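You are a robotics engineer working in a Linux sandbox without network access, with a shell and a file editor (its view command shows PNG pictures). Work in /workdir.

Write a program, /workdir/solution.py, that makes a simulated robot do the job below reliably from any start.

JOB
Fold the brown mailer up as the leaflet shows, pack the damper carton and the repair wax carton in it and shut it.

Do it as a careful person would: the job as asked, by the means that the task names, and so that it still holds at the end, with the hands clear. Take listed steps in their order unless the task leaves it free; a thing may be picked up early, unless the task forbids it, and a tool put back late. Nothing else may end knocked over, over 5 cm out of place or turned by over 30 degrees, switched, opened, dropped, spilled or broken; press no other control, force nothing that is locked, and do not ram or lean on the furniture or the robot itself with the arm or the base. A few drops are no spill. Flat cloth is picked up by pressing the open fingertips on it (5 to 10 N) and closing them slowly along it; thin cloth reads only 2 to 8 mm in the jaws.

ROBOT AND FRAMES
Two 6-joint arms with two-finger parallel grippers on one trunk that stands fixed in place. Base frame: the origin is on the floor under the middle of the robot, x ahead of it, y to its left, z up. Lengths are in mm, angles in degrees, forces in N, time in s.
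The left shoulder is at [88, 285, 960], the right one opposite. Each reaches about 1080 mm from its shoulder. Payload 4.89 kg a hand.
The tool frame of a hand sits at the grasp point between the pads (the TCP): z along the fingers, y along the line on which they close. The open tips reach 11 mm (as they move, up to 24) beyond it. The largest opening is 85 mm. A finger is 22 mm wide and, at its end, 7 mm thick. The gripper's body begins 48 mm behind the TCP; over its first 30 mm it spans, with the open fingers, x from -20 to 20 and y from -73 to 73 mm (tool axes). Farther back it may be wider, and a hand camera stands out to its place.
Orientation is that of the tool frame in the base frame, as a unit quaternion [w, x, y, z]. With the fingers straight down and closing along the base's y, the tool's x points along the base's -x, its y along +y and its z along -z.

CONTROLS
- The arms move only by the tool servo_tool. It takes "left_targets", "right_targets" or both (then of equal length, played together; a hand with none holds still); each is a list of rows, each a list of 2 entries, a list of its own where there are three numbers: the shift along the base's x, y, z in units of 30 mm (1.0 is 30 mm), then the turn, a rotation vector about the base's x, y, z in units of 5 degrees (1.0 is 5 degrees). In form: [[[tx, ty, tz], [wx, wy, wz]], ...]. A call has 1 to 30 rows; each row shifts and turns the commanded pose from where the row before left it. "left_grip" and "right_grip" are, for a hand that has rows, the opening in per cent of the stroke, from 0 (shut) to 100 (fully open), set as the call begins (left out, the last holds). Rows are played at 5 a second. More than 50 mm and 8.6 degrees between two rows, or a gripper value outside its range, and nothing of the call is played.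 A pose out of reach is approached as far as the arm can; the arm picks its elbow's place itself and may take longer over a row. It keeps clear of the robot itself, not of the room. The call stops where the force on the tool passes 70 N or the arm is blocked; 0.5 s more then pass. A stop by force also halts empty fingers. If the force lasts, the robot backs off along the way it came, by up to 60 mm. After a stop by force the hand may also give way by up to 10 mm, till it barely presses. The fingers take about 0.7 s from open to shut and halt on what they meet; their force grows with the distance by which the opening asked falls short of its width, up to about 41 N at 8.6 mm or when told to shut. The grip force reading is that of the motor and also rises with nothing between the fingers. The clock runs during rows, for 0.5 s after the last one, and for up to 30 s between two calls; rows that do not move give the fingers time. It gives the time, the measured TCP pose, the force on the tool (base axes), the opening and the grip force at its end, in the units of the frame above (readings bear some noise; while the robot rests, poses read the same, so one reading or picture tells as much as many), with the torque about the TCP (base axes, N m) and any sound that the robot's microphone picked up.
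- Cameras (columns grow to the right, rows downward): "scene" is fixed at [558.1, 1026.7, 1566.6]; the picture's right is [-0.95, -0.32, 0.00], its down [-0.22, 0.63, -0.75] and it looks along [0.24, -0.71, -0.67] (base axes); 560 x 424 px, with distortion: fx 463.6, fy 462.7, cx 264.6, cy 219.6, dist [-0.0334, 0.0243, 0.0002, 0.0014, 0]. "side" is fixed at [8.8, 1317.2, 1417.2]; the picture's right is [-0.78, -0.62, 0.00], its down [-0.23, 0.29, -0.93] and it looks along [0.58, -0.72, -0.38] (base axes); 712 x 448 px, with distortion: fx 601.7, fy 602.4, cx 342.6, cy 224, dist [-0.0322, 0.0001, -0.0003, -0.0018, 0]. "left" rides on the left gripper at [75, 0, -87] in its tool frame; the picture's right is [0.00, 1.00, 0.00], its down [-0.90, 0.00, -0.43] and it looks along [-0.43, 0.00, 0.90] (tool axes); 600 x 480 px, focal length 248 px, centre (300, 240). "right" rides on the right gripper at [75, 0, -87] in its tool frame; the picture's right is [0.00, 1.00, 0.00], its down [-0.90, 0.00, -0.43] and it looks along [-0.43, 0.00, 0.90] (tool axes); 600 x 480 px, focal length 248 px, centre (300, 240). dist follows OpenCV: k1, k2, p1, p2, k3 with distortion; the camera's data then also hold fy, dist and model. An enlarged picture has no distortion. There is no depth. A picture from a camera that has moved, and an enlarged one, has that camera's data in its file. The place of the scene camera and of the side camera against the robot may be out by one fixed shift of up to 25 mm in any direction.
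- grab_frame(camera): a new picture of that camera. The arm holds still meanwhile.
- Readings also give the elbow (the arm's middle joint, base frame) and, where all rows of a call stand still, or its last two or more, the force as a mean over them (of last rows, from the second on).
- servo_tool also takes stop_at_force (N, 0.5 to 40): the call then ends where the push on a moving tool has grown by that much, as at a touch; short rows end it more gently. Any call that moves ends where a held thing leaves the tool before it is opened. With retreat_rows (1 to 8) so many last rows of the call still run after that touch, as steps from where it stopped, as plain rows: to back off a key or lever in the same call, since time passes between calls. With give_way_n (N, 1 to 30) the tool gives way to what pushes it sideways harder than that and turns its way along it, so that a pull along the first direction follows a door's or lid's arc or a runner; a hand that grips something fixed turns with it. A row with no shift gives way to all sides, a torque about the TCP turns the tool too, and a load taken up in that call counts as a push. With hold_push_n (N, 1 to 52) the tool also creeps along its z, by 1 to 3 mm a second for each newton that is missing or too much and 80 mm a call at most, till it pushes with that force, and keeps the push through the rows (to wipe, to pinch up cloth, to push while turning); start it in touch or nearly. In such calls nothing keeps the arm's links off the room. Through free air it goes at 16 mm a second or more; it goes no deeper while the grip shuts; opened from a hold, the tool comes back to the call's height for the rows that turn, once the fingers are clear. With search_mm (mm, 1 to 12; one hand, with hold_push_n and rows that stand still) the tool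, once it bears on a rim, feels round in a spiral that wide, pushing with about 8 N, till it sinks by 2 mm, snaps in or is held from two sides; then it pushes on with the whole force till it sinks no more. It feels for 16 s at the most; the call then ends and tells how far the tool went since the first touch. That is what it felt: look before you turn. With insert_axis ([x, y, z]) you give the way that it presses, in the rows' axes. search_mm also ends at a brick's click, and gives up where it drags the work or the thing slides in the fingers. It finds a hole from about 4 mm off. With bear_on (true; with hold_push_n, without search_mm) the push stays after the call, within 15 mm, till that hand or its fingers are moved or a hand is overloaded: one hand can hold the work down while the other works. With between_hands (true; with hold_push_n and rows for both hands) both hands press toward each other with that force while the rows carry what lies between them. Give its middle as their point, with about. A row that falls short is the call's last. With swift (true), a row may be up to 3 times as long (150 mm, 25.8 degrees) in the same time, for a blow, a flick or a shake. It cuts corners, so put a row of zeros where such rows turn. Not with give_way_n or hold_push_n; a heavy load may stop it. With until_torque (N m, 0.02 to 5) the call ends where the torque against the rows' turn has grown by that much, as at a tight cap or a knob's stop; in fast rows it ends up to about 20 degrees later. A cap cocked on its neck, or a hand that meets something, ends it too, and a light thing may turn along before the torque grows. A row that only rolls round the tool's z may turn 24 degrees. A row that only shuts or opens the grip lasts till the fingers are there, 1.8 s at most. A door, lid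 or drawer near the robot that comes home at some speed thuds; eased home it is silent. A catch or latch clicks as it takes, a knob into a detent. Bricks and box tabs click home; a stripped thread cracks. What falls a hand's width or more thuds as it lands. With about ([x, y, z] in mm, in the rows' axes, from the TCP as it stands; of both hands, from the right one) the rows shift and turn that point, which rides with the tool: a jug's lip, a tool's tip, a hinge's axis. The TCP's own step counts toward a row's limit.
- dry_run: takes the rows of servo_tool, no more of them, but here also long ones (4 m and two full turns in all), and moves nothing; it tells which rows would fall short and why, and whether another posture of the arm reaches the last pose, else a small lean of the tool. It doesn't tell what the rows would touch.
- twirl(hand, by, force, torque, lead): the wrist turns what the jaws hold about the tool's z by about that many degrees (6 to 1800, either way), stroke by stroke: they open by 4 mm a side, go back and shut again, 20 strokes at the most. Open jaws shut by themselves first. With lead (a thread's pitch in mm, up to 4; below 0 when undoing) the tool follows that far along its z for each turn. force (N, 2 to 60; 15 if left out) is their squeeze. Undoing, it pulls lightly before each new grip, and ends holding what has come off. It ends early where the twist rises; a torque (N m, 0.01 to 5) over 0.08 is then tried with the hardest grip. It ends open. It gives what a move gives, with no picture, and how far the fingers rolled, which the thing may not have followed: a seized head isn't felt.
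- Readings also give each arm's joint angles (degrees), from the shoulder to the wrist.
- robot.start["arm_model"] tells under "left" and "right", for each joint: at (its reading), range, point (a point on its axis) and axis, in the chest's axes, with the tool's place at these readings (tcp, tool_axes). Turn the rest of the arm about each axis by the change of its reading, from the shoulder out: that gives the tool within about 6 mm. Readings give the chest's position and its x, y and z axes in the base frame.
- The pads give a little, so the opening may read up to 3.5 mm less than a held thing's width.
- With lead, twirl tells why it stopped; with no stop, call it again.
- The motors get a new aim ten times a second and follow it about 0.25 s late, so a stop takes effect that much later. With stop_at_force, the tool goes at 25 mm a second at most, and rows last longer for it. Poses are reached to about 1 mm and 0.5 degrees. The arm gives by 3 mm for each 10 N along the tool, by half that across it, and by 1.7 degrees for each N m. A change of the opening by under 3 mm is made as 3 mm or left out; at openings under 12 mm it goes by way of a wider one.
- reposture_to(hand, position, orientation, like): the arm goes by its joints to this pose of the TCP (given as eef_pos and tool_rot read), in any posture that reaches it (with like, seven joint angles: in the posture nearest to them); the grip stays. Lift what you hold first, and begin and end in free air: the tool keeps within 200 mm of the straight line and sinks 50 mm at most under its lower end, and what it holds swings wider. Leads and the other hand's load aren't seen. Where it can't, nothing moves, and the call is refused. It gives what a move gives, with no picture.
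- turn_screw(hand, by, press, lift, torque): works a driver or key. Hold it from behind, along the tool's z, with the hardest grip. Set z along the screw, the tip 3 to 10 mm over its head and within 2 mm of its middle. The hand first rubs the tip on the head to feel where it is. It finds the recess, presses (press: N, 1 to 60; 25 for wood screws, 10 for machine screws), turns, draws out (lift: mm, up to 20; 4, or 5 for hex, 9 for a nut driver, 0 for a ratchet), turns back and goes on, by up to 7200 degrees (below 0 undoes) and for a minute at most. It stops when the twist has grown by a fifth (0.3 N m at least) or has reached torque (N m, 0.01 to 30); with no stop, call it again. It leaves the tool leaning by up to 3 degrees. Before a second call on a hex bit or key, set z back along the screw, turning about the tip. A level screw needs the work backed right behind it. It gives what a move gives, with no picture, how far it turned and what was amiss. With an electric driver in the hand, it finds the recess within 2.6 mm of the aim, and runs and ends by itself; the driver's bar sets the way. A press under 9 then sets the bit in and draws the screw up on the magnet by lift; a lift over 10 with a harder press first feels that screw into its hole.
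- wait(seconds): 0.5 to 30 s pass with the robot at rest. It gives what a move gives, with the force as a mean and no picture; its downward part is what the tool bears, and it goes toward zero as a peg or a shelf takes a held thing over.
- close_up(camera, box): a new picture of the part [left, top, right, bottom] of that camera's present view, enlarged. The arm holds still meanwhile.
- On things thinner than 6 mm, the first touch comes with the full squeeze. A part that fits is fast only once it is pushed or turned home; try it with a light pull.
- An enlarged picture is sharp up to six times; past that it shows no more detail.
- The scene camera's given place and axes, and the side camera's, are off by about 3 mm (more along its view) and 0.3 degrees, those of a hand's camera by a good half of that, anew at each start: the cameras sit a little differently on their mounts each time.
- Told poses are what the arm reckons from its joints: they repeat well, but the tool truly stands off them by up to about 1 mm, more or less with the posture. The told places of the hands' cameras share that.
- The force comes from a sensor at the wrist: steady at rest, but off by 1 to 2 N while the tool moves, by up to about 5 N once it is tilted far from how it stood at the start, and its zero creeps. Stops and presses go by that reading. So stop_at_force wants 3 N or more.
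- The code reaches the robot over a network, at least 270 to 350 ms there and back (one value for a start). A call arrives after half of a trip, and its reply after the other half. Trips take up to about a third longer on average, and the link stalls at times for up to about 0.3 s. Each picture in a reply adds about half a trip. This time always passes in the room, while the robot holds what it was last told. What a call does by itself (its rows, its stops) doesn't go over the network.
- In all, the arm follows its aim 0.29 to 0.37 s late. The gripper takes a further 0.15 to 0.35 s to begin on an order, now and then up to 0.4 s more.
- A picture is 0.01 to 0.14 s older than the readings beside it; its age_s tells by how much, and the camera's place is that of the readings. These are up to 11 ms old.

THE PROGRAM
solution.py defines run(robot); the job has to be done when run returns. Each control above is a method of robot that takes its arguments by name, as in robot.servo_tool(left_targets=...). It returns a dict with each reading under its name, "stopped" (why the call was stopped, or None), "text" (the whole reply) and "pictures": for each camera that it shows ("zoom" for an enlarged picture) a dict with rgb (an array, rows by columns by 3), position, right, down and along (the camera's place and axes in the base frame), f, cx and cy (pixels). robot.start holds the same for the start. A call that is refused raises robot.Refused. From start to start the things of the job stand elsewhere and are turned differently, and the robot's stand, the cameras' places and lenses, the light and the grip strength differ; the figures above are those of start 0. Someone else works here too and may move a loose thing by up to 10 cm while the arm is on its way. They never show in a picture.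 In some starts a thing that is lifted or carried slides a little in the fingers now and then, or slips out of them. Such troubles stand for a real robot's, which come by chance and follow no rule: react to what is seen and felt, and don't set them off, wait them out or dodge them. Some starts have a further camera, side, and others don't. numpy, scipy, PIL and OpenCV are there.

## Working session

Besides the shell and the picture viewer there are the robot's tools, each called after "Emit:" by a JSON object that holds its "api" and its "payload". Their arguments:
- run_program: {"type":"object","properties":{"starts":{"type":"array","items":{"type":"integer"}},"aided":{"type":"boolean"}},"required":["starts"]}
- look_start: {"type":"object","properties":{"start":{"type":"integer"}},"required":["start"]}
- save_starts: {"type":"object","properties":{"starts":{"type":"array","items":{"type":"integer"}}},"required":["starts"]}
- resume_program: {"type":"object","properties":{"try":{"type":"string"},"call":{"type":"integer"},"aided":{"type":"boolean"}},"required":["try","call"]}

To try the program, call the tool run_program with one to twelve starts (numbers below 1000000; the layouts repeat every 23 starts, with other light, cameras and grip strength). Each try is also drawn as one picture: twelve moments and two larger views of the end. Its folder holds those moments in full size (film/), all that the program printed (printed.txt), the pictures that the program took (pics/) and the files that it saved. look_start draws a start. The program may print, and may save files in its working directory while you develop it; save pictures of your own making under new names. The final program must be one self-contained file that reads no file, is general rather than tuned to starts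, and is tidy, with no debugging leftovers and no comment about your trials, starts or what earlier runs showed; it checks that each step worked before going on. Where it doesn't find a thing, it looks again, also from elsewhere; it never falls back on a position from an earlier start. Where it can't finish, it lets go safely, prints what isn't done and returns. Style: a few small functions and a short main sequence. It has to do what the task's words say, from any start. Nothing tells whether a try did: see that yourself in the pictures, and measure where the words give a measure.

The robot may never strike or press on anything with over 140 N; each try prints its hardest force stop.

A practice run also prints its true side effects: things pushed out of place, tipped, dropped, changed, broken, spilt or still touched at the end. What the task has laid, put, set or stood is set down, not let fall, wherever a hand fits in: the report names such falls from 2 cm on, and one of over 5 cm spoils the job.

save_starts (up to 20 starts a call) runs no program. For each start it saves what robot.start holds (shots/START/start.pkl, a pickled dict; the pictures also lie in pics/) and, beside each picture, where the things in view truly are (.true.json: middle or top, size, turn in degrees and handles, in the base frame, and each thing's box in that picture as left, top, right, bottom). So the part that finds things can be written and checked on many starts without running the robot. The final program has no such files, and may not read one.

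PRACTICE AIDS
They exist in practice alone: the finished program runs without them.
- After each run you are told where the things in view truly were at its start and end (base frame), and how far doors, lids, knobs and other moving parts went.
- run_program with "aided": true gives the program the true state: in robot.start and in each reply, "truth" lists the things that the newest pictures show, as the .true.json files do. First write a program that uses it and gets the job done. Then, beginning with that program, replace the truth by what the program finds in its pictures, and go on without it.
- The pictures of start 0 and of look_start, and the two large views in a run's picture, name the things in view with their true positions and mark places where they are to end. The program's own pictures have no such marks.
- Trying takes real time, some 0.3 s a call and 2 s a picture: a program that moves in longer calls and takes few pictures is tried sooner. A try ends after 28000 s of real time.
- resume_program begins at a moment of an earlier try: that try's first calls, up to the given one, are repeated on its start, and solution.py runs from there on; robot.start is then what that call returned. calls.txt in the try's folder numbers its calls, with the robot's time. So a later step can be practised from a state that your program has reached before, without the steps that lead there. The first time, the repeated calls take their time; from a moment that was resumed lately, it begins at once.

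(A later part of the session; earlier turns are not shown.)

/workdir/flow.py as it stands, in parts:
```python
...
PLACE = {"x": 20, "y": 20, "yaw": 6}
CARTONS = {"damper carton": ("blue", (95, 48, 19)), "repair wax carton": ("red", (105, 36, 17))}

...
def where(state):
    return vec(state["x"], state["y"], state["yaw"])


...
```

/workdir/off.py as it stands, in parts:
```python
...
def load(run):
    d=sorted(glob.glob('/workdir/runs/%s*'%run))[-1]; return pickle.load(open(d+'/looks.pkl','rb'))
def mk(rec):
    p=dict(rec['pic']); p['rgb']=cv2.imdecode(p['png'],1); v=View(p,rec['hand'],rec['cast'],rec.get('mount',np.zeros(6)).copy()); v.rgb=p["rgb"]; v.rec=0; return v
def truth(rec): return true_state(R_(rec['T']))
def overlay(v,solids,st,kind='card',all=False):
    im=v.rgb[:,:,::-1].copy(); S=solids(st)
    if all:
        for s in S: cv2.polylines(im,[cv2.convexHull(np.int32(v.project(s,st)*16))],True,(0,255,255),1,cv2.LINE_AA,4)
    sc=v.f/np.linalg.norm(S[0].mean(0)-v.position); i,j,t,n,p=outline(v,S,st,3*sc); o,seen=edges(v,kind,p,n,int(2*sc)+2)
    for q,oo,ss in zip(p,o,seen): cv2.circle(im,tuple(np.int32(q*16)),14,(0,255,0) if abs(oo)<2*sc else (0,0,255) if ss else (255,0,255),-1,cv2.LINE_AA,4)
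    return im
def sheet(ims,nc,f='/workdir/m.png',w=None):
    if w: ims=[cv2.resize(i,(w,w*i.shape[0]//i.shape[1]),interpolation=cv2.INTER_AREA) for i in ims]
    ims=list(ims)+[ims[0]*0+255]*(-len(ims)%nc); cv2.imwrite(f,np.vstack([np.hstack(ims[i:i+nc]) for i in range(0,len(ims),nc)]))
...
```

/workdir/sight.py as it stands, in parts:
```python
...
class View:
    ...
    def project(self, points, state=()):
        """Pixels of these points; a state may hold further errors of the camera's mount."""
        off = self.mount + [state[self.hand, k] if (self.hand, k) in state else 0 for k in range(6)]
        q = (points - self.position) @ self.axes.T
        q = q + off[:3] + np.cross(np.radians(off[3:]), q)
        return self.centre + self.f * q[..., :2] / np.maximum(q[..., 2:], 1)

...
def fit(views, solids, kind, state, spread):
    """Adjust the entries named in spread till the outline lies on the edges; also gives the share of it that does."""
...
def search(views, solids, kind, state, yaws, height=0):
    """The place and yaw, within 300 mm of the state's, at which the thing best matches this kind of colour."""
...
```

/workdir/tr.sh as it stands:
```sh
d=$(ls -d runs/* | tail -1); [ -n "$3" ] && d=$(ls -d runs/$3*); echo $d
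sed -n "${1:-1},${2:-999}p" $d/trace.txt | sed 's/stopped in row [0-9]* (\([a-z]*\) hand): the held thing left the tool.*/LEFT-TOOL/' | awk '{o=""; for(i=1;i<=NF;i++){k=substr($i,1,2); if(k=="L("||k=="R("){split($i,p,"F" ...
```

```bash
cd /workdir; grep '^#' runs/044_start7/trace.txt; echo; grep '^#' runs/044_start11/trace.txt
```

```text
# 15 survey edge 577.9 err -0.0,0.3,0.1 q0.00 
# place [628. 200. -90.] 3
# 26 look err -0.3,0.4,0.1 q0.92 
# 45 look err -0.3,0.7,0.4 q0.93 bw11 l-2
# 64 look err -0.2,0.8,0.4 q0.90 bw95 l-12 lbe-41 rbe-43
# 72 look err -0.7,0.7,0.3 q0.84 bw95 l-13 lbe-41 rbe-43
# 86 look err -1.2,0.2,0.0 q0.74 fw85(+54) bw95 l-13 lfe-13(-15) lbe-41 rfe-13(-21) rbe-43
# place [668. 280. -90.] 54
# 103 look err -0.3,0.1,0.3 q0.92 fw86(+46) bw82 l-13 tf1(+4) lfe-13(-14) lbe-39 rfe81 rbe85
# 120 look err -0.2,0.3,0.4 q0.90 fw86(+46) bw77 l-13 tf1 lfe81 lbe83 rfe81 rbe85
# 139 look err -0.1,0.3,0.5 q0.90 fw86(+49) bw88 l-11 tf1 lfe81 lbe83 low40 rfe81 rbe85(+4)
# 159 look err -0.3,-0.1,0.4 q0.91 fw88(+47) bw88 l-11 tf1 lfe90(+11) lbe90(-6) low90 lwt81 liw98 rfe81 rbe85(+6)
# 175 look err -0.7,-0.5,0.5 q0.91 fw88(+50) bw88 l-11 lfe90(+14) lbe90(-6) low90 lwt81 liw98 rfe83 rbe85(+7) row42
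# 195 look err -0.5,0.0,0.6 q0.95 fw89(+48) bw89 l-11 lfe90(+13) lbe90(-5) low90 lwt81(+4) liw98 rfe90(+9) rbe90(-6) row90 rwt81 riw99
# place [668. 185. -90.] 0
# 204 look err -0.4,0.8,0.3 q0.87 fw89(+48) bw89 l-12 tf1 lfe90(+14) lbe90(-5) low90 lwt81(+7) liw98 rfe90(+12) rbe90(-6) row90 rwt81 riw99
# 208 damper [232. 113.   5.] yaw53 err 1.2,2.1,-6.4 y0.4 t0
# 211 look err -0.5,0.3,0.4 q0.92 fw89(+49) bw89 l-12 lfe90(+14) lbe90(-4) low90 lwt81(+7) liw98 rfe90(+13) rbe90(-6) row90 rwt81(+3) riw99
# 223 damper [4. 2. 8.] yaw0 err -0.5,-1.0,5.2 y1.3 t0
# 226 look err -0.4,0.3,0.3 q0.92 fw89(+51) bw89 l-12 tf1 lfe90(+15) lbe90(-5) low90 lwt81(+8) liw98 rfe90(+14) rbe90(-6) row90 rwt81(+4) riw99
# 237 damper [ 3. 31. 12.] yaw1 err -2.0,-0.3,9.1 y0.1 t0
# 241 repair [296.  65.   5.] yaw53 err 1.3,2.0,-6.2 y0.1 t0
# 244 look err -0.2,0.4,0.3 q0.92 fw89(+53) bw89 l-12 tf1 lfe90(+16) lbe90(-5) low90 lwt81(+9) liw98 rfe90(+14) rbe90(-6) row90 rwt81(+5) riw99

# 15 survey edge 626.5 err 0.0,-1.4,-0.3 q0.00 
# place [676. 150. -90.] 46
# 25 look err 0.0,-1.1,0.1 q0.95 
# 44 look err -0.0,-1.2,0.1 q0.89 bw96 l-11 lbe-43 rbe-45
# 58 look err 0.1,-1.6,-0.3 q0.82 fw87(+8) bw96 l-11 lfe-21(-4) lbe-43 rfe-21 rbe-45
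# place [716. 190. -90.] 0
# 75 look err 0.4,-1.4,-0.1 q0.92 fw87(+3) bw91 l-11 tf0 lfe-21 lbe-43 rfe79(+4) rbe-17
# 92 look err 0.8,-1.4,-0.3 q0.93 fw87 bw82 l-11 lfe-21 lbe-42 rfe83 rbe84(+4)
# 109 look err 0.5,-1.2,-0.2 q0.87 fw88(-7) bw79 l-11 lfe82 lbe84 rfe83 rbe84(+4)
# 128 look err 1.0,-0.7,0.0 q0.87 fw88(-4) bw88 l-10 lfe83 lbe84 low40 rfe83 rbe84(+7)
# 148 look err 0.8,-1.2,-0.3 q0.94 fw88 bw88 l-10 lfe90(-8) lbe90(-7) low90 lwt81 liw99 rfe83 rbe84(+8)
# 164 look err 0.3,-1.3,-0.2 q0.91 fw88 bw88 l-10 lfe90(-8) lbe90(-8) low90 lwt81 liw99 rfe84(-4) rbe84(+9) row42
# 184 look err 0.3,-1.0,-0.4 q0.95 fw89 bw89 l-10 lfe90(-8) lbe90(-7) low90 lwt81(+4) liw99 rfe90(-7) rbe90(+3) row90 rwt81 riw98
# place [716. 150. -90.] 0
# 186 damper [348.  49.   6.] yaw11 err -1.3,1.4,-5.6 y0.2 t0
# 189 look err 0.5,-1.1,-0.4 q0.96 fw89 bw89 l-10 tf0(+3) lfe90(-8) lbe90(-7) low90 lwt81(+5) liw99 rfe90(-6) rbe90(+3) row90 rwt81 riw98
# 215 damper [2. 2. 0.] yaw-0 err -1.2,-0.5,-2.1 y0.3 t0
# 218 look err 1.0,-1.3,-0.4 q0.94 fw89 bw89 l-10 tf0(+3) lfe90(-7) lbe90(-7) low90 lwt81(+8) liw99 rfe90(-7) rbe90(+3) row90 rwt81(+3) riw98
# 229 damper [ 2. 32.  8.] yaw1 err -1.7,-1.5,5.2 y0.1 t0
# 231 repair [334. 130.  14.] yaw11 err 0.4,-0.5,2.3 y0.5 t0
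# 234 look err 0.7,-1.5,-0.3 q0.93 fw89 bw89 l-10 tf0(+3) lfe90(-7) lbe90(-6) low90 lwt81(+8) liw99 rfe90(-6) rbe90(+3) row90 rwt81(+6) riw98
# 246 repair [285.  79.  11.] yaw7 err -0.5,1.0,-0.9 y0.1 t0
# 249 look err 0.7,-1.6,-0.3 q0.94 fw89 bw89 l-10 tf0 lfe90(-7) lbe90(-6) low90 lwt81(+9) liw99 rfe90(-6) rbe90(+3) row90 rwt81(+7) riw98
# 258 repair [285.  78.   9.] yaw7 err -0.9,1.3,-2.4 y-0.1 t0
# 261 look err 0.7,-1.5,-0.3 q0.94 fw89 bw89 l-10 tf0 lfe90(-7) lbe90(-6) low90 lwt81(+9) liw99 rfe90(-6) rbe90(+3) row90 rwt81(+7) riw98
# 273 repair [  1. -17.   5.] yaw1 err -1.1,-0.9,2.6 y-0.5 t0
# 276 look err 0.9,-1.4,-0.3 q0.93 fw89 bw89 l-10 tf0 lfe90(-7) lbe90(-7) low90 lwt81(+10) liw99 rfe90(-6) rbe90(+3) row90 rwt81(+8) riw98
# 289 look err 0.7,-1.4,-0.3 q0.86 fw89 bw90 l-11 tf0(+3) lfe90(-7) lbe90(-6) low90 lwt81(+10) liw99 rfe90(-6) rbe90(+3) rlw90(+4) row90 rwt81(+8) riw98
# 302 look err 1.3,-1.2,-0.0 q0.91 fw90 bw91 l8 lfe90(-8) lbe90(-7) llw10 low90 lwt85(+7) liw94(+3) rfe90(-6) rbe90(+3) rlw90(-5) row90 rwt81(+8) riw98
# 314 look err 0.7,-1.1,-0.4 q0.88 fw90 bw91 l7 lfe90(-8) lbe90(-6) llw93 low90 lwt85(+7) liw94(+3) rfe90(-4) rbe90(-4) rlw90 row90 rwt81(+8) riw98
# 328 look err 0.7,-1.3,-0.1 q0.94 fw90 bw91 l-15 tf71 lfe90(-7) lbe90(-6) llw93 low90 lwt85(+7) liw94 rfe90(-5) rbe90(-4) rlw90(+5) row90 rwt81(+9) riw98
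# 344 look err 0.1,-0.6,-0.1 q0.94 fw89 bw91 l91(-9) tf88(+4) lfe90(-5) lbe90(-3) llw93 low90 lwt85(+6) liw94 rfe90(-5) rbe90(-3) rlw90(+5) row90 rwt82(+9) riw98
# 361 look err -0.0,-0.6,-0.1 q0.91 fw90 bw91 l91(-9) tf88 lfe90(-5) lbe90(-4) llw92 low90 lwt85(+6) liw94 rfe90(-5) rbe90(-3) rlw90(+4) row90 rwt82(+9) riw98
# 377 look err -0.0,-0.6,-0.5 q0.89 fw90 bw91 l92(-9) tf88(+4) lfe90(-5) lbe90(-3) llw92 low90 lwt85(+6) liw94 rfe90(-5) rbe90(-3) rlw90(+4) row90 rwt82(+9) riw98
# 393 look err 0.5,-0.4,-0.4 q0.92 fw90 bw91 l92(-9) tf88(+4) lfe90(-5) lbe90(-4) llw92 low90 lwt85(+6) liw94 rfe90(-5) rbe90(-4) rlw90(+3) row90 rwt82(+10) riw97
```

View /workdir/runs/044_start11/film.png

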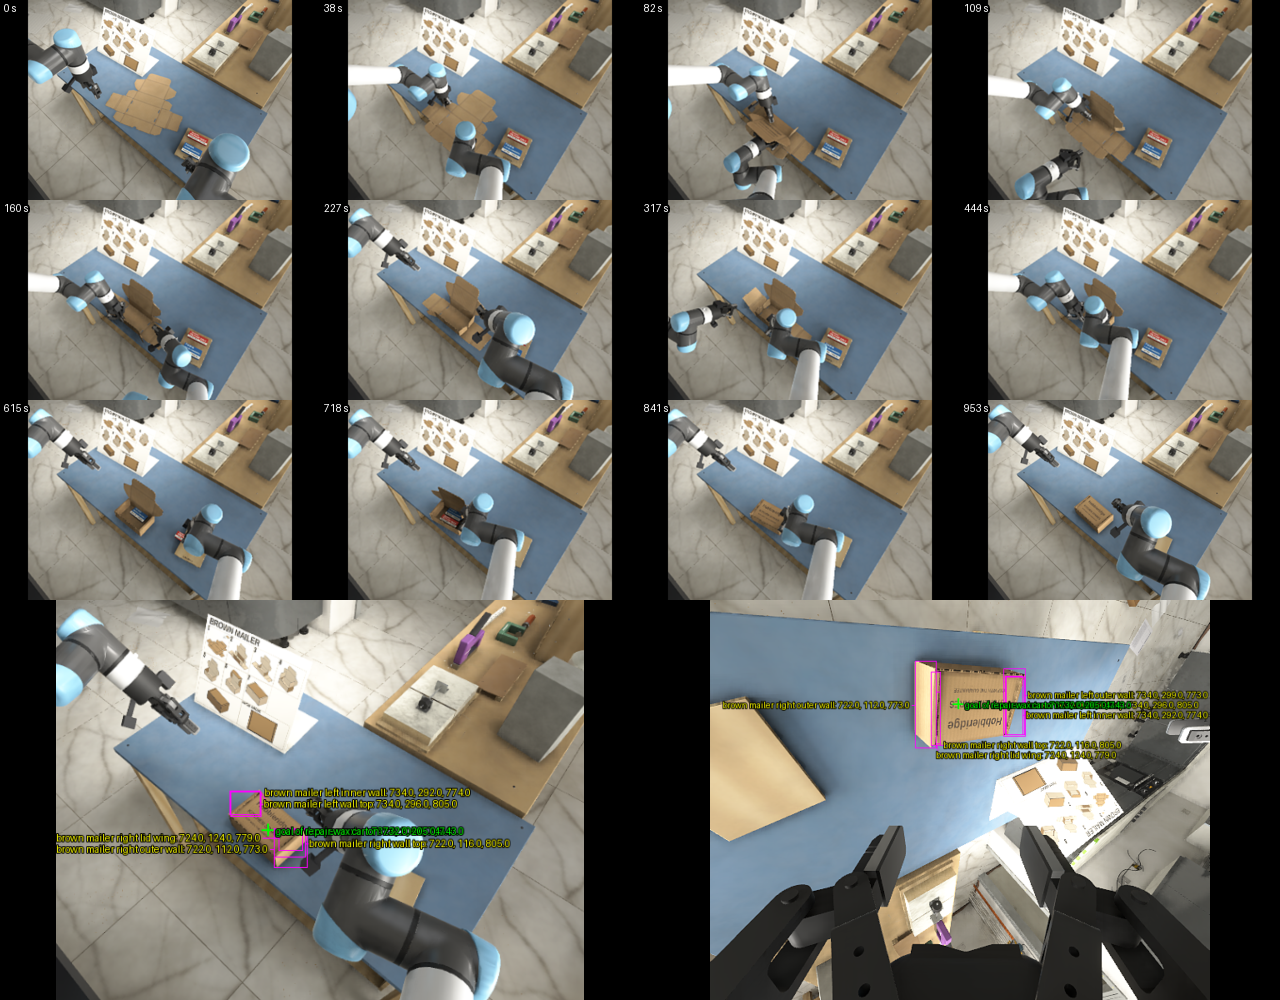

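```bash
cd /workdir; ./tr.sh 14 95 044_start7 | cut -c1-210
```

```text
runs/044_start7
14 survey
15 survey
# 15 survey edge 577.9 err -0.0,0.3,0.1 q0.00
# place [628. 200. -90.] 3
16 shift_blank L(-157,76,22) R(158,-76,22) M=0,0,1y-1t0
17 shift_blank
18 shift_blank
19 slide_blank L(-157,76,0)
20 slide_blank R(157,-76,0)F1,-1,2
21 slide_blank L(-89,-127,0)F-1,2,3 R(240,-88,0)F-1,-1,3 M=73,-104,2y32t0
22 slide_blank L(-74,-148,0)F-2,2,4 R(251,-88,0) M=86,-115,2y37t0
23 slide_blank L(-154,72,80) R(154,-73,81) M=0,4,2y2t0
24 look L(-195,-17,287) R(196,-17,288)
25 look
26 look
# 26 look err -0.3,0.4,0.1 q0.92
27 fold_back_wa L(-104,244,10)F-2,2,-1 R(20,-74,0)w85 M=0,-1,2y0t0
28 fold_back_wa L(-104,245,10)F-2,2,-1 R(20,-74,-16)w85F1,0,4 fw=-3 M=0,-4,18y-1t17
29 fold_back_wa L(-58,244,10)F-3,2,-1 R(20,-74,-16)w85F1,-1,4
30 fold_back_wa L(-58,244,10)F-3,2,-1 R(20,-74,20)w85 fw=-1 M=4,-1,7y-3t6
31 hold L(-59,244,10)F-2,2,-1 R(21,-13,16)w65F2,0,1 M=4,-1,7y-3t5
32 hold L(-58,245,10)F-2,3,-1 R(21,-13,11)w65F2,0,2 bw=4 l=4 M=4,0,3y-4t1
33 hold L(-59,244,11)F-3,3,-1 R(21,-12,10)w67F2,0,27 fw=0 bw=6 M=5,0,1y-4t0
34 fold_back_wa L(-59,-12,87)F-3,4,-1 bw=10 M=6,2,1y-5t0
35 crease L(-33,21,45)F-1,2,-1 l=-2
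36 crease L(-33,0,3)F0,11,23
37 crease M=6,1,1y-5t0
38 crease L(-33,29,47)F-1,2,-1
39 fold_back_wa L(-58,104,54)F-2,3,-1
40 fold_back_wa L(-197,134,105)F-2,3,-1
41 fold_back_wa L(-198,134,104)F-2,3,-1 R(20,-43,55)w65F0,1,2 bw=11 M=6,1,2y-5t0 !LEFT-TOOL
42 fold_back_wa L(-198,134,104)F-2,3,-1 R(21,-41,65)w65
43 look L(-195,-15,286) R(196,-16,287)w65F0,0,2 M=6,1,2y-3t0
44 look
45 look
# 45 look err -0.3,0.7,0.4 q0.93 bw11 l-2
46 fold_back_wa L(-105,245,10)F-2,3,-1 R(20,-74,0)w85 M=1,-1,2y-0t0
47 fold_back_wa L(-104,245,10)F-2,3,-1 R(19,-74,-16)w86F0,0,5 fw=-3 M=1,-5,19y-0t17
48 fold_back_wa L(-58,245,11)F-3,3,-1 R(19,-74,-16)w86F0,0,5 M=1,-5,19y-0t18
49 fold_back_wa L(-58,245,11)F-3,3,-1 R(20,-74,20)w85 fw=-2 row=1 llw=1 M=4,-7,2y-2t0
50 hold L(-58,245,11)F-3,3,-1 R(20,-13,16)w65
51 hold L(-58,245,11)F-3,2,-1 R(20,-13,10)w65F1,1,2 fw=-1
52 hold L(-58,245,11)F-3,3,-1 R(20,-12,10)w67F2,1,27 fw=0 M=4,-7,1y-2t0
53 fold_back_wa L(-59,-11,87)F-3,4,0 row=0 bw=129 l=6 tf=1
54 crease L(-32,23,45)F-2,3,1 bw=132 l=1
55 crease L(-33,9,21)F-1,6,25 rbe=-75 bw=160 l=-28 lbe=-72
56 crease rbe=-76
57 crease L(-33,31,47)F-1,3,-1 rbe=-43 bw=125 l=-12 lbe=-41
58 fold_back_wa L(-59,102,52)F-3,3,-1 bw=96
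59 fold_back_wa L(-199,131,102)F-2,3,-1
60 fold_back_wa L(-199,132,101)F-2,3,-2 R(21,-42,56)w65 bw=95 M=4,-8,2y-1t0 !LEFT-TOOL
61 fold_back_wa L(-199,132,101)F-2,3,-1 R(20,-41,65)w65
62 look L(-196,-18,282) R(195,-16,287)w65F-1,0,2 M=4,-8,2y-4t0
63 look
64 look
# 64 look err -0.2,0.8,0.4 q0.90 bw95 l-12 lbe-41 rbe-43
65 shift_blank L(-158,78,24)F-1,0,6 R(157,-76,22) bw=98 llw=0 M=0,-1,2y0t0
66 shift_blank M=0,0,2y0t0
67 shift_blank
68 back_off L(-157,77,199) bw=95 l=-13 M=0,-1,1y0t0
69 back_off R(158,-77,200)
70 look L(-195,-16,287) R(195,-16,288)F-1,0,2 M=0,-1,1y-4t0
71 look
72 look
# 72 look err -0.7,0.7,0.3 q0.84 bw95 l-13 lbe-41 rbe-43
73 fold_front_w L(-90,1,111) R(60,-150,71) M=1,0,1y-0t0
74 hold L(-63,17,15)
75 hold L(-62,16,5)
76 hold L(-62,16,4)F1,-6,31
77 fold_front_w R(32,-104,-25)
78 fold_front_w R(32,-26,42)F1,-3,2 fw=130
79 crease R(32,-19,45)F-1,-1,4 fw=134
80 crease R(32,-10,32)F3,-3,15 fw=148 rfe=-33 lfe=-33
81 crease R(33,-31,45) fw=126 rfe=-13 lfe=-13
82 fold_front_w R(32,-130,99) fw=85
83 fold_front_w L(-82,-4,101) R(200,-59,130) M=-1,-1,1y1t0
84 look L(-195,-16,287) R(196,-16,286)F-1,0,2 M=-1,-1,1y-3t0
85 look
86 look
# 86 look err -1.2,0.2,0.0 q0.74 fw85(+54) bw95 l-13 lfe-13(-15) lbe-41 rfe-13(-21) rbe-43
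# place [668. 280. -90.] 54
87 pinch_front_ L(-31,-69,28)w55 M=1,-1,1y0t0
```

```bash
cd /workdir; cat > /tmp/a.py <<'E'
exec(open('/workdir/off.py').read())
ims=[]
for run,n in (('044_start7',86),('044_start11',344)):
    REC,L=load(run)
    l=[l for l in L if REC[l['views'][-1]]['n']==n][0]
    V=[mk(REC[i]) for i in l['views']]; t=truth(REC[l['views'][-1]])
    for v in V:
        ims.append(overlay(v,mailer_solids,{**l['out'][0],**t},all=True)); ims.append(cv2.cvtColor(np.uint8(127+120*v.kind['card']),cv2.COLOR_GRAY2BGR))
sheet(ims,4,w=480)
E
python3 /tmp/a.py
```

```text
(no output)
```

View /workdir/m.png

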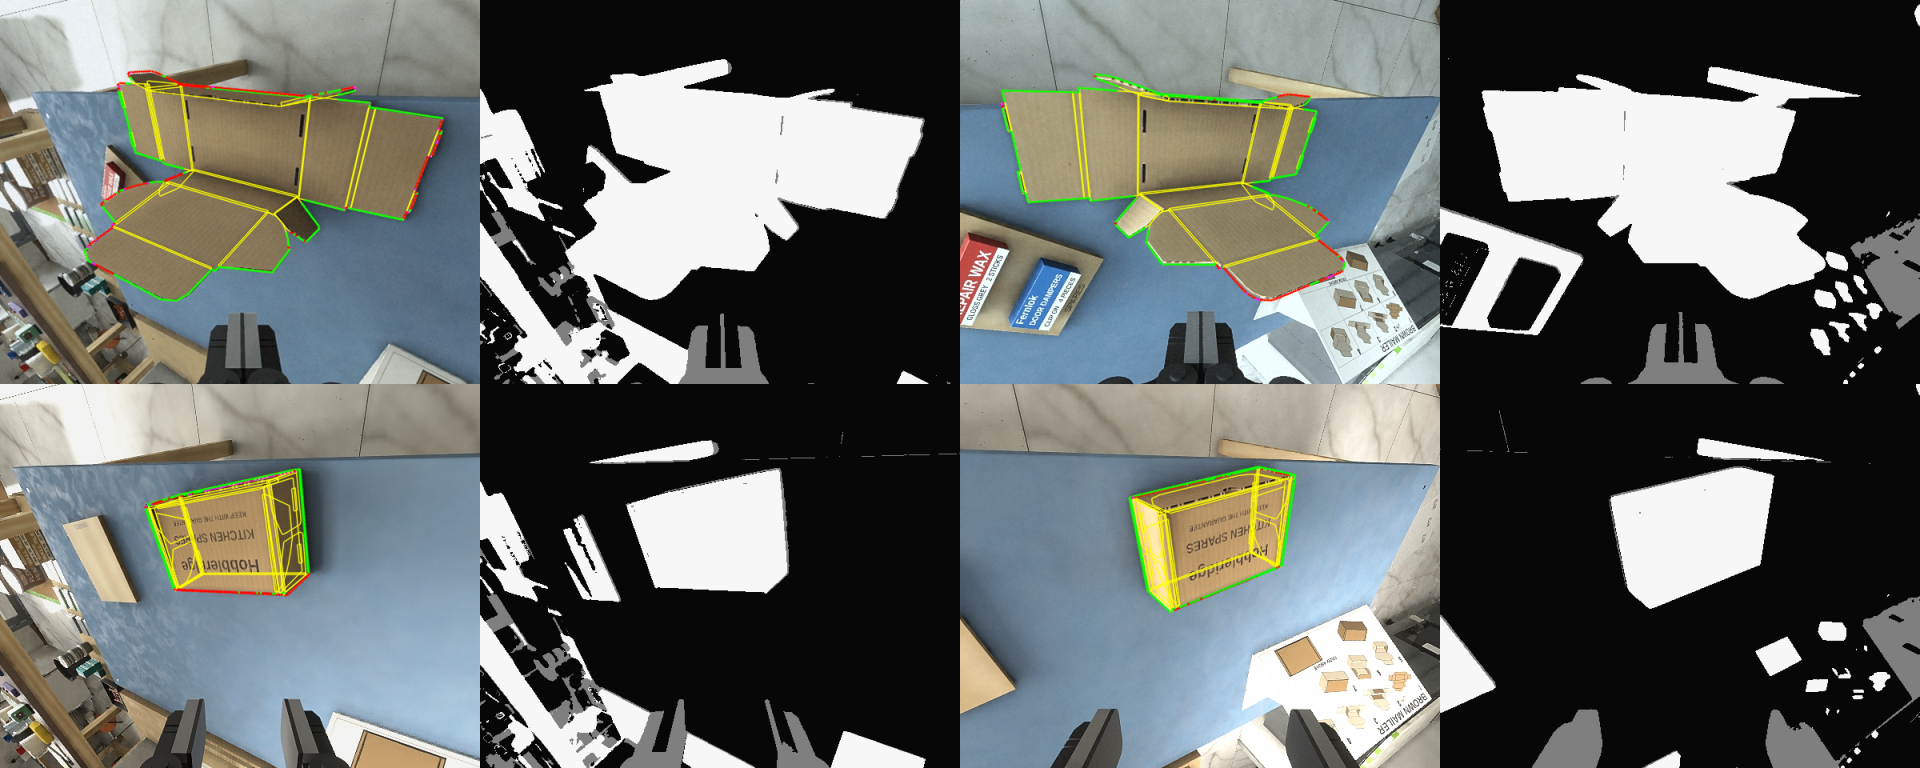

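```bash
cd /workdir; grep -n "^58 \|^76 \|^277 \|^315 \|^186 \|^274 " runs/044_start11/trace.txt | cut -c1-20; ./tr.sh 62 98 044_start11 | cut -c1-190 | grep -v "look$"; awk '$1>=277 && $1<=312' runs/044_start11/trace.txt | cut -c1-190 | grep -v "look $"
```

```text
62:58 look 
83:76 pinch_front_ L
200:186 find_carton 
300:274 look L(-194,
304:277 steady L(-92
345:315 steady L(-19
runs/044_start11
# 58 look err 0.1,-1.6,-0.3 q0.82 fw87(+8) bw96 l-11 lfe-21(-4) lbe-43 rfe-21 rbe-45
# place [716. 190. -90.] 0
59 pinch_front_ L(-31,-69,28)w55 R(197,-14,287)F-3,0,-2 M=-1,1,1y0t0
60 pinch_front_ L(-32,-62,28)w20 R(197,-14,287)F-3,0,-2
61 pinch_front_ L(-32,-57,28)w3 R(197,-14,287)F-3,1,-2 fw=88 bw=95 M=-1,1,2y0t0
62 carry L(-32,-57,28)w3 R(240,-54,287)F-3,1,-2 bw=93 M=0,1,2y0t0
63 fold_ear R(128,106,21)F-4,0,-1 bw=92 M=-1,1,2y0t0
64 fold_ear R(83,22,31)F-2,0,-2 bw=93 rbe=-17 M=-7,1,2y0t0
65 fold_ear R(117,27,24)F-3,0,-2 bw=92
66 fold_ear R(141,17,94)F-4,1,-3
67 fold_ear R(128,-108,21)
68 fold_ear R(86,-18,23) bw=91 rfe=104
69 fold_ear R(118,-29,23) rfe=79
70 fold_ear R(142,-39,92)
71 let_go L(-32,-57,28)w40F1,2,-1 fw=87 M=-7,1,1y0t0
72 let_go L(-142,-67,138)w40F2,1,-1
73 look L(-195,-15,287)w40F2,2,-1 R(196,-17,286)F-2,1,-2
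# 75 look err 0.4,-1.4,-0.1 q0.92 fw87(+3) bw91 l-11 tf0 lfe-21 lbe-43 rfe79(+4) rbe-17
76 pinch_front_ L(-32,-69,28)w55 R(203,-16,286)F-2,0,-2 M=0,1,1y0t0
77 pinch_front_ L(-32,-62,28)w20 R(203,-16,286)F-3,1,-2
78 pinch_front_ L(-32,-57,28)w3 R(203,-16,286)F-3,0,-2 fw=88 M=0,0,2y0t0
79 carry L(-32,-57,28)w3 R(196,-17,286)F-3,0,-2 M=-1,1,2y0t0
80 fold_ear R(129,106,21)F-3,0,-1
81 fold_ear R(84,22,30)F-2,0,-2 bw=82 rbe=111 M=0,1,2y0t0
82 fold_ear R(116,27,25)F-4,0,-2 lbe=-42 rbe=84
83 fold_ear R(142,17,94)F-4,0,-3 M=-1,1,2y0t0
84 fold_ear R(129,-109,21)
85 fold_ear R(86,-20,22) rfe=114 M=0,1,2y0t0
86 fold_ear R(117,-28,23) rfe=83
87 fold_ear R(142,-37,93) M=-1,1,2y0t0
88 let_go L(-32,-57,28)w40 fw=87 M=-1,1,1y0t0
89 let_go L(-142,-68,138)w40F1,2,0
90 look L(-195,-16,287)w40F2,1,-1 R(196,-15,287)F-3,1,-2
277 steady L(-92,-8,65)w70F2,1,0 R(195,-17,287)w41F-2,1,-2 M=-1,1,1y-0t0
278 steady L(-93,-7,58)w70 R(195,-17,287)w41F-2,1,-2 
279 steady L(-92,-7,57)w72F5,-2,19 R(195,-17,287)w41F-2,1,-2 dam:1,32,13 y-0 t0 rep:0,-16,12 y1 t0 M=-1,1,2y-0t0
280 fold_wing L(-93,-6,57)w72F4,-1,18 R(118,124,93)w50F-3,0,-1 dam:1,33,13 y-0 t0 M=-1,2,2y-0t0
281 fold_wing L(-93,-7,57)w72F1,-1,18 R(62,60,108)w50 dam:2,31,15 y-0 t2 rep:0,-17,14 y-0 t2 llw=-1 rlw=130 M=-1,1,4y-0t2
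282 fold_wing L(-93,-7,57)w72F2,-1,18 R(56,57,110)w26 dam:2,32,13 y-0 t0 rep:0,-16,12 y-0 t0 l=-13 rlw=145 M=-1,1,2y-0t0
283 fold_wing L(-93,-7,57)w72F2,0,18 R(55,60,109)w18F-2,1,-1 dam:1,32,13 y-0 t0 l=-12 rlw=156
284 fold_wing L(-92,-7,57)w72F2,-1,18 R(156,52,109)w50F-3,0,-1 dam:2,31,12 y-1 t0 rep:0,-16,11 y-0 t0 bw=90 l=-11 rlw=90 M=-1,1,1y-1t0
285 withdraw L(-129,-15,84)w70F2,1,-1 R(156,52,108)w50F-3,0,0  !stopped in row 3 (left hand): the held thing left the tool; the commanded pose is now the measured one
286 withdraw L(-202,-27,122)w70 R(155,52,108)w50F-3,0,-1 
287 look L(-195,-15,286)w70F3,2,-1 R(195,-17,287)w50F-2,0,-3 
290 steady L(-195,-19,287)w70F2,1,-2 R(94,-8,66)w71 M=-1,1,1y-0t0
291 steady L(-195,-18,287)w70F2,2,-2 R(94,-8,56)w71 
292 steady L(-195,-19,287)w70F2,2,-2 R(92,-8,55)w72F-1,-3,18 
293 fold_wing L(-117,123,94)w50F1,2,-1 R(93,-8,56)w71F-1,-3,19 
294 fold_wing L(-62,60,108)w50F-1,5,1 R(92,-8,56)w71F0,-3,19 dam:1,30,12 y1 t0 rep:0,-18,11 y2 t0 lwt=85 liw=94 llw=10 l=25 M=-1,0,1y1t0
295 fold_wing L(-56,57,110)w26F0,5,0 R(93,-8,56)w71F0,-3,18 dam:1,30,13 y2 t0 l=21 M=-1,-1,1y2t0
296 fold_wing L(-54,60,109)w17F2,3,-1 R(93,-8,56)w71F0,-3,18 dam:1,30,12 y2 t0 l=17
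297 fold_wing L(-78,52,109)w50F2,3,-1 R(93,-10,53)w72F-1,-6,16 dam:-11,17,13 y11 t0 rep:-4,-31,11 y12 t0 bw=91 l=11 M=-8,-14,1y11t0 !stopped in row 4 (right hand): the held thing left the to
298 fold_wing L(-156,54,107)w50F3,2,-2 dam:-18,17,12 y10 t0 rep:-11,-32,11 y11 t0 fw=90 M=-16,-14,1y10t0
299 withdraw L(-156,53,107)w50F2,2,-1 R(203,-28,100)w69 dam:-19,16,12 y10 t0 l=8
300 look L(-195,-15,286)w50F2,1,-1 R(195,-16,287)w69F-2,0,-3 M=-16,-14,1y9t0
303 steady L(-178,26,286)w50F2,2,-1 R(94,-8,67)w69 M=-1,1,1y0t0
304 steady L(-178,26,286)w50F2,2,0 R(94,-7,56)w69 
305 steady L(-179,26,286)w50F2,2,-1 R(93,-8,55)w71F-1,-1,19 
306 fold_wing L(-118,108,115)w50F4,1,-1 R(93,-8,55)w71F-1,-2,18 
307 fold_wing L(-63,44,104)w50F1,2,-2 R(94,-8,55)w71F0,-2,18 dam:0,31,13 y0 t0 rep:0,-17,12 y1 t0 llw=131 M=-1,1,2y0t0
308 fold_wing L(-57,40,106)w26 R(93,-7,55)w71F-1,-2,18 llw=145
309 fold_wing L(-54,44,107)w17 R(93,-7,55)w71F0,-2,19 llw=159
310 fold_wing L(-155,37,103)w50F3,2,-1 R(93,-7,55)w71F0,-2,19 dam:0,31,12 y0 t0 rep:0,-17,11 y1 t0 llw=93 M=-1,1,1y0t0
311 withdraw L(-155,37,102)w50F3,2,-2 R(204,-28,115)w69F-2,0,-1 l=7
312 look L(-194,-16,285)w50F3,2,-1 R(195,-16,287)w69F-2,1,-3 M=-1,1,1y9t0
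```

```bash
cd /workdir; awk '($1>=187 && $1<=273) || ($1=="#" && $2>=186 && $2<=273 && $3!="look")' runs/044_start11/trace.txt | grep -v "^[0-9]* look\|find_carton $" | sed 's/ L([-0-9,]*)w[0-9]*F[-0-9,]*//' | cut -c1-170
```

```text
# 186 damper [348.  49.   6.] yaw11 err -1.3,1.4,-5.6 y0.2 t0
190 pick R(-1,0,41)w72 M=-351,17,1y-10t0
191 pick 
192 pick R(-1,0,10)w72 
193 pick R(-1,1,11)w47F0,1,2 dam:2,1,21 y-0 t0 rep:1,81,20 y-0 t0 
194 pick R(-1,0,55)w48 dam:1,1,65 y-0 t0 
195 put_in R(175,-9,58)w48 dam:174,-9,68 y-1 t12 M=-1,1,1y0t0
196 put_in R(-1,0,70)w48 dam:-2,0,80 y-1 t12 
197 put_in R(0,2,22)w48 dam:-1,2,32 y-1 t12 
198 put_in R(0,2,22)w53 dam:1,3,12 y-1 t0 
199 put_in R(-1,-13,132)w53 
200 find_carton R(24,40,256)w53  !right hand out of reach, approached as far as the arm can: row 11 (row 11: joint 3 at its end (1 is at the shoulder); short by 7.0 mm an
202 find_carton R(22,9,256)w53 M=-4,-31,1y0t0 !right hand out of reach, approached as far as the arm can: row 1 (row 1: joint 3 at its end (1 is at the shoulder); short b
204 find_carton R(-7,8,259)w53 M=-40,-40,1y0t0 !right hand out of reach, approached as far as the arm can: row 1 (row 1: joint 3 at its end (1 is at the shoulder); short 
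206 find_carton R(30,18,260)w53 M=-4,-31,1y0t0 !right hand out of reach, approached as far as the arm can: row 1 (row 1: joint 3 at its end (1 is at the shoulder); short 
208 find_carton R(-4,-139,260)w53 M=-40,-190,1y0t0 !right hand out of reach, approached as far as the arm can: row 1 (row 1: joint 3 at its end (1 is at the shoulder); sh
210 find_carton R(32,22,260)w53 M=-3,-31,1y0t0 !right hand out of reach, approached as far as the arm can: row 1 (row 1: joint 3 at its end (1 is at the shoulder); short 
212 find_carton R(27,48,275)w53 M=-200,-40,1y0t0
214 find_carton R(45,51,273)w53 M=2,-1,1y0t0 !right hand out of reach, approached as far as the arm can: row 6 (row 6: joint 3 at its end (1 is at the shoulder); short by
# 215 damper [2. 2. 0.] yaw-0 err -1.2,-0.5,-2.1 y0.3 t0
219 steady R(196,-14,287)w53F-3,1,-2 
220 steady L(-94,-7,58)w70 R(196,-14,287)w53F-3,1,-2 
221 steady R(196,-15,287)w53F-3,1,-2 dam:1,3,13 y-1 t0 M=-1,1,2y0t0
222 push_back R(3,-39,51) dam:1,3,12 y-1 t0 M=-1,1,1y0t0
223 push_back R(2,-39,11) 
224 push_back R(3,-3,11) dam:1,33,12 y0 t0 M=-1,2,1y0t0
225 push_back R(1,-25,130) 
226 withdraw  !stopped in row 3 (left hand): the held thing left the tool; the commanded pose is now the measured one
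227 withdraw 
228 find_carton R(24,39,255)  !right hand out of reach, approached as far as the arm can: row 5 (row 5: joint 3 at its end (1 is at the shoulder); short by 21.0 mm and 1.
# 229 damper [ 2. 32.  8.] yaw1 err -1.7,-1.5,5.2 y0.1 t0
230 find_carton R(26,47,273) M=-360,-89,1y0t0
# 231 repair [334. 130.  14.] yaw11 err 0.4,-0.5,2.3 y0.5 t0
235 pick R(0,-2,51)w60 M=-353,-62,1y-11t0
236 pick 
237 pick R(0,-1,19)w60 M=-355,-63,1y-10t0
238 pick R(0,-1,19)w36 rep:-3,-1,21 y1 t0 
239 pick R(0,-1,56)w36 rep:-3,-1,58 y-0 t0 
240 put_in R(231,26,56)w32 rep:286,79,20 y7 t0 M=-1,1,1y-0t0 !stopped in row 6 (right hand): the held thing left the tool; the commanded pose is now the measured one
241 back_off 
242 back_off R(231,25,201)w32 
243 find_carton R(27,48,273)w32 M=-232,-25,1y0t0
245 find_carton R(27,48,275)w32 M=-285,-78,1y0t0
# 246 repair [285.  79.  11.] yaw7 err -0.5,1.0,-0.9 y0.1 t0
250 pick R(0,0,49)w60 M=-293,-42,1y-7t0
251 pick 
252 pick R(0,0,16)w60 M=-295,-43,1y-7t0
253 pick R(0,0,16)w36 rep:-1,0,21 y0 t0 
254 pick R(0,0,57)w32 rep:-1,0,20 y0 t0  !stopped in row 3 (right hand): the held thing left the tool; the commanded pose is now the measured one
255 back_off 
256 back_off R(1,0,201)w32 
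257 find_carton R(27,48,274)w32 M=-288,-78,1y0t0
# 258 repair [285.  78.   9.] yaw7 err -0.9,1.3,-2.4 y-0.1 t0
262 pick R(0,0,47)w60 M=-293,-42,1y-7t0
263 pick 
264 pick R(0,0,15)w60 M=-294,-43,1y-7t0
265 pick R(0,0,15)w36 rep:0,1,21 y0 t0 
266 pick R(0,0,57)w36 rep:0,0,63 y0 t0 
267 put_in R(175,-26,58)w36 rep:174,-26,64 y0 t12 M=-1,1,1y0t0
268 put_in R(0,-18,71)w36 rep:-1,-18,77 y0 t12 
269 put_in R(0,-16,24)w36 rep:-2,-16,29 y0 t12 
270 put_in R(0,-16,24)w41 rep:0,-16,11 y1 t0 
271 put_in R(0,-31,133)w41 
272 find_carton R(24,37,256)w41  !right hand out of reach, approached as far as the arm can: row 11 (row 11: joint 3 at its end (1 is at the shoulder); short by 8.0 mm an
# 273 repair [  1. -17.   5.] yaw1 err -1.1,-0.9,2.6 y-0.5 t0
```

```bash
cd /workdir; cat > /tmp/a.py <<'E'
exec(open('/workdir/off.py').read())
ims=[]
for run,ns,name in (('044_start7',(209,208,223,237),'damper carton'),('044_start7',(241,256,257,258,259),'repair wax carton'),('044_start11',(201,215),'damper carton')):
    REC,L=load(run)
    for r in REC:
      if r['n'] in ns and r['hand']==1:
        v=mk(r); colour,size=CARTONS[name]; T=r['T'][name]
        c=dict(x=T['centre'][0],y=T['centre'][1],size=size,foot=8); c0=search([v],carton_solids,colour,c,range(0,180,5),25); c,q=fit([v],carton_solids,'other',c0,{**PLACE,'foot':5})
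        print(r['n'],name,np.round(where(c0)-[*T['centre'][:2],T['yaw']],1),np.round(where(c)-[*T['centre'][:2],T['yaw']],1),round(c['foot'],1),round(q,2))
        p=v.project(np.array(T['centre'],float)).astype(int); cut=lambda im:cv2.resize(cv2.getRectSubPix(im,(200,200),(float(p[0]),float(p[1]))),(300,300))
        k=np.dstack([v.kind['blue'],v.kind['other'],v.kind['red']])
        ims.append(np.vstack([cut(overlay(v,carton_solids,c,'other')),cut(np.uint8(127+120*k))]))
sheet(ims,6)
E
python3 /tmp/a.py
```

```text
208 damper carton [-6. -6. -8.] [1.2 2.  0.4] 5.8 0.79
223 damper carton [  0.  -2. 181.] [ -0.5  -1.  181.3] 7.7 0.95
237 damper carton [-179. -110.  179.] [-179. -110.  179.] 8.0 0.0
241 repair wax carton [-2. -2. -8.] [1.1 1.9 0.1] 6.6 0.95
256 repair wax carton [  0.  -3. 179.] [ -0.4  -1.1 179.7] 8.2 0.52
258 repair wax carton [  0.  -3. 179.] [ -0.4  -0.9 180.6] 7.2 0.53
201 damper carton [ 16.   0. 181.] [ 29.5  -1.6 180.5] 6.7 0.34
215 damper carton [ -4.   0. 181.] [ -1.9  -1.4 180.4] 6.2 0.9
```

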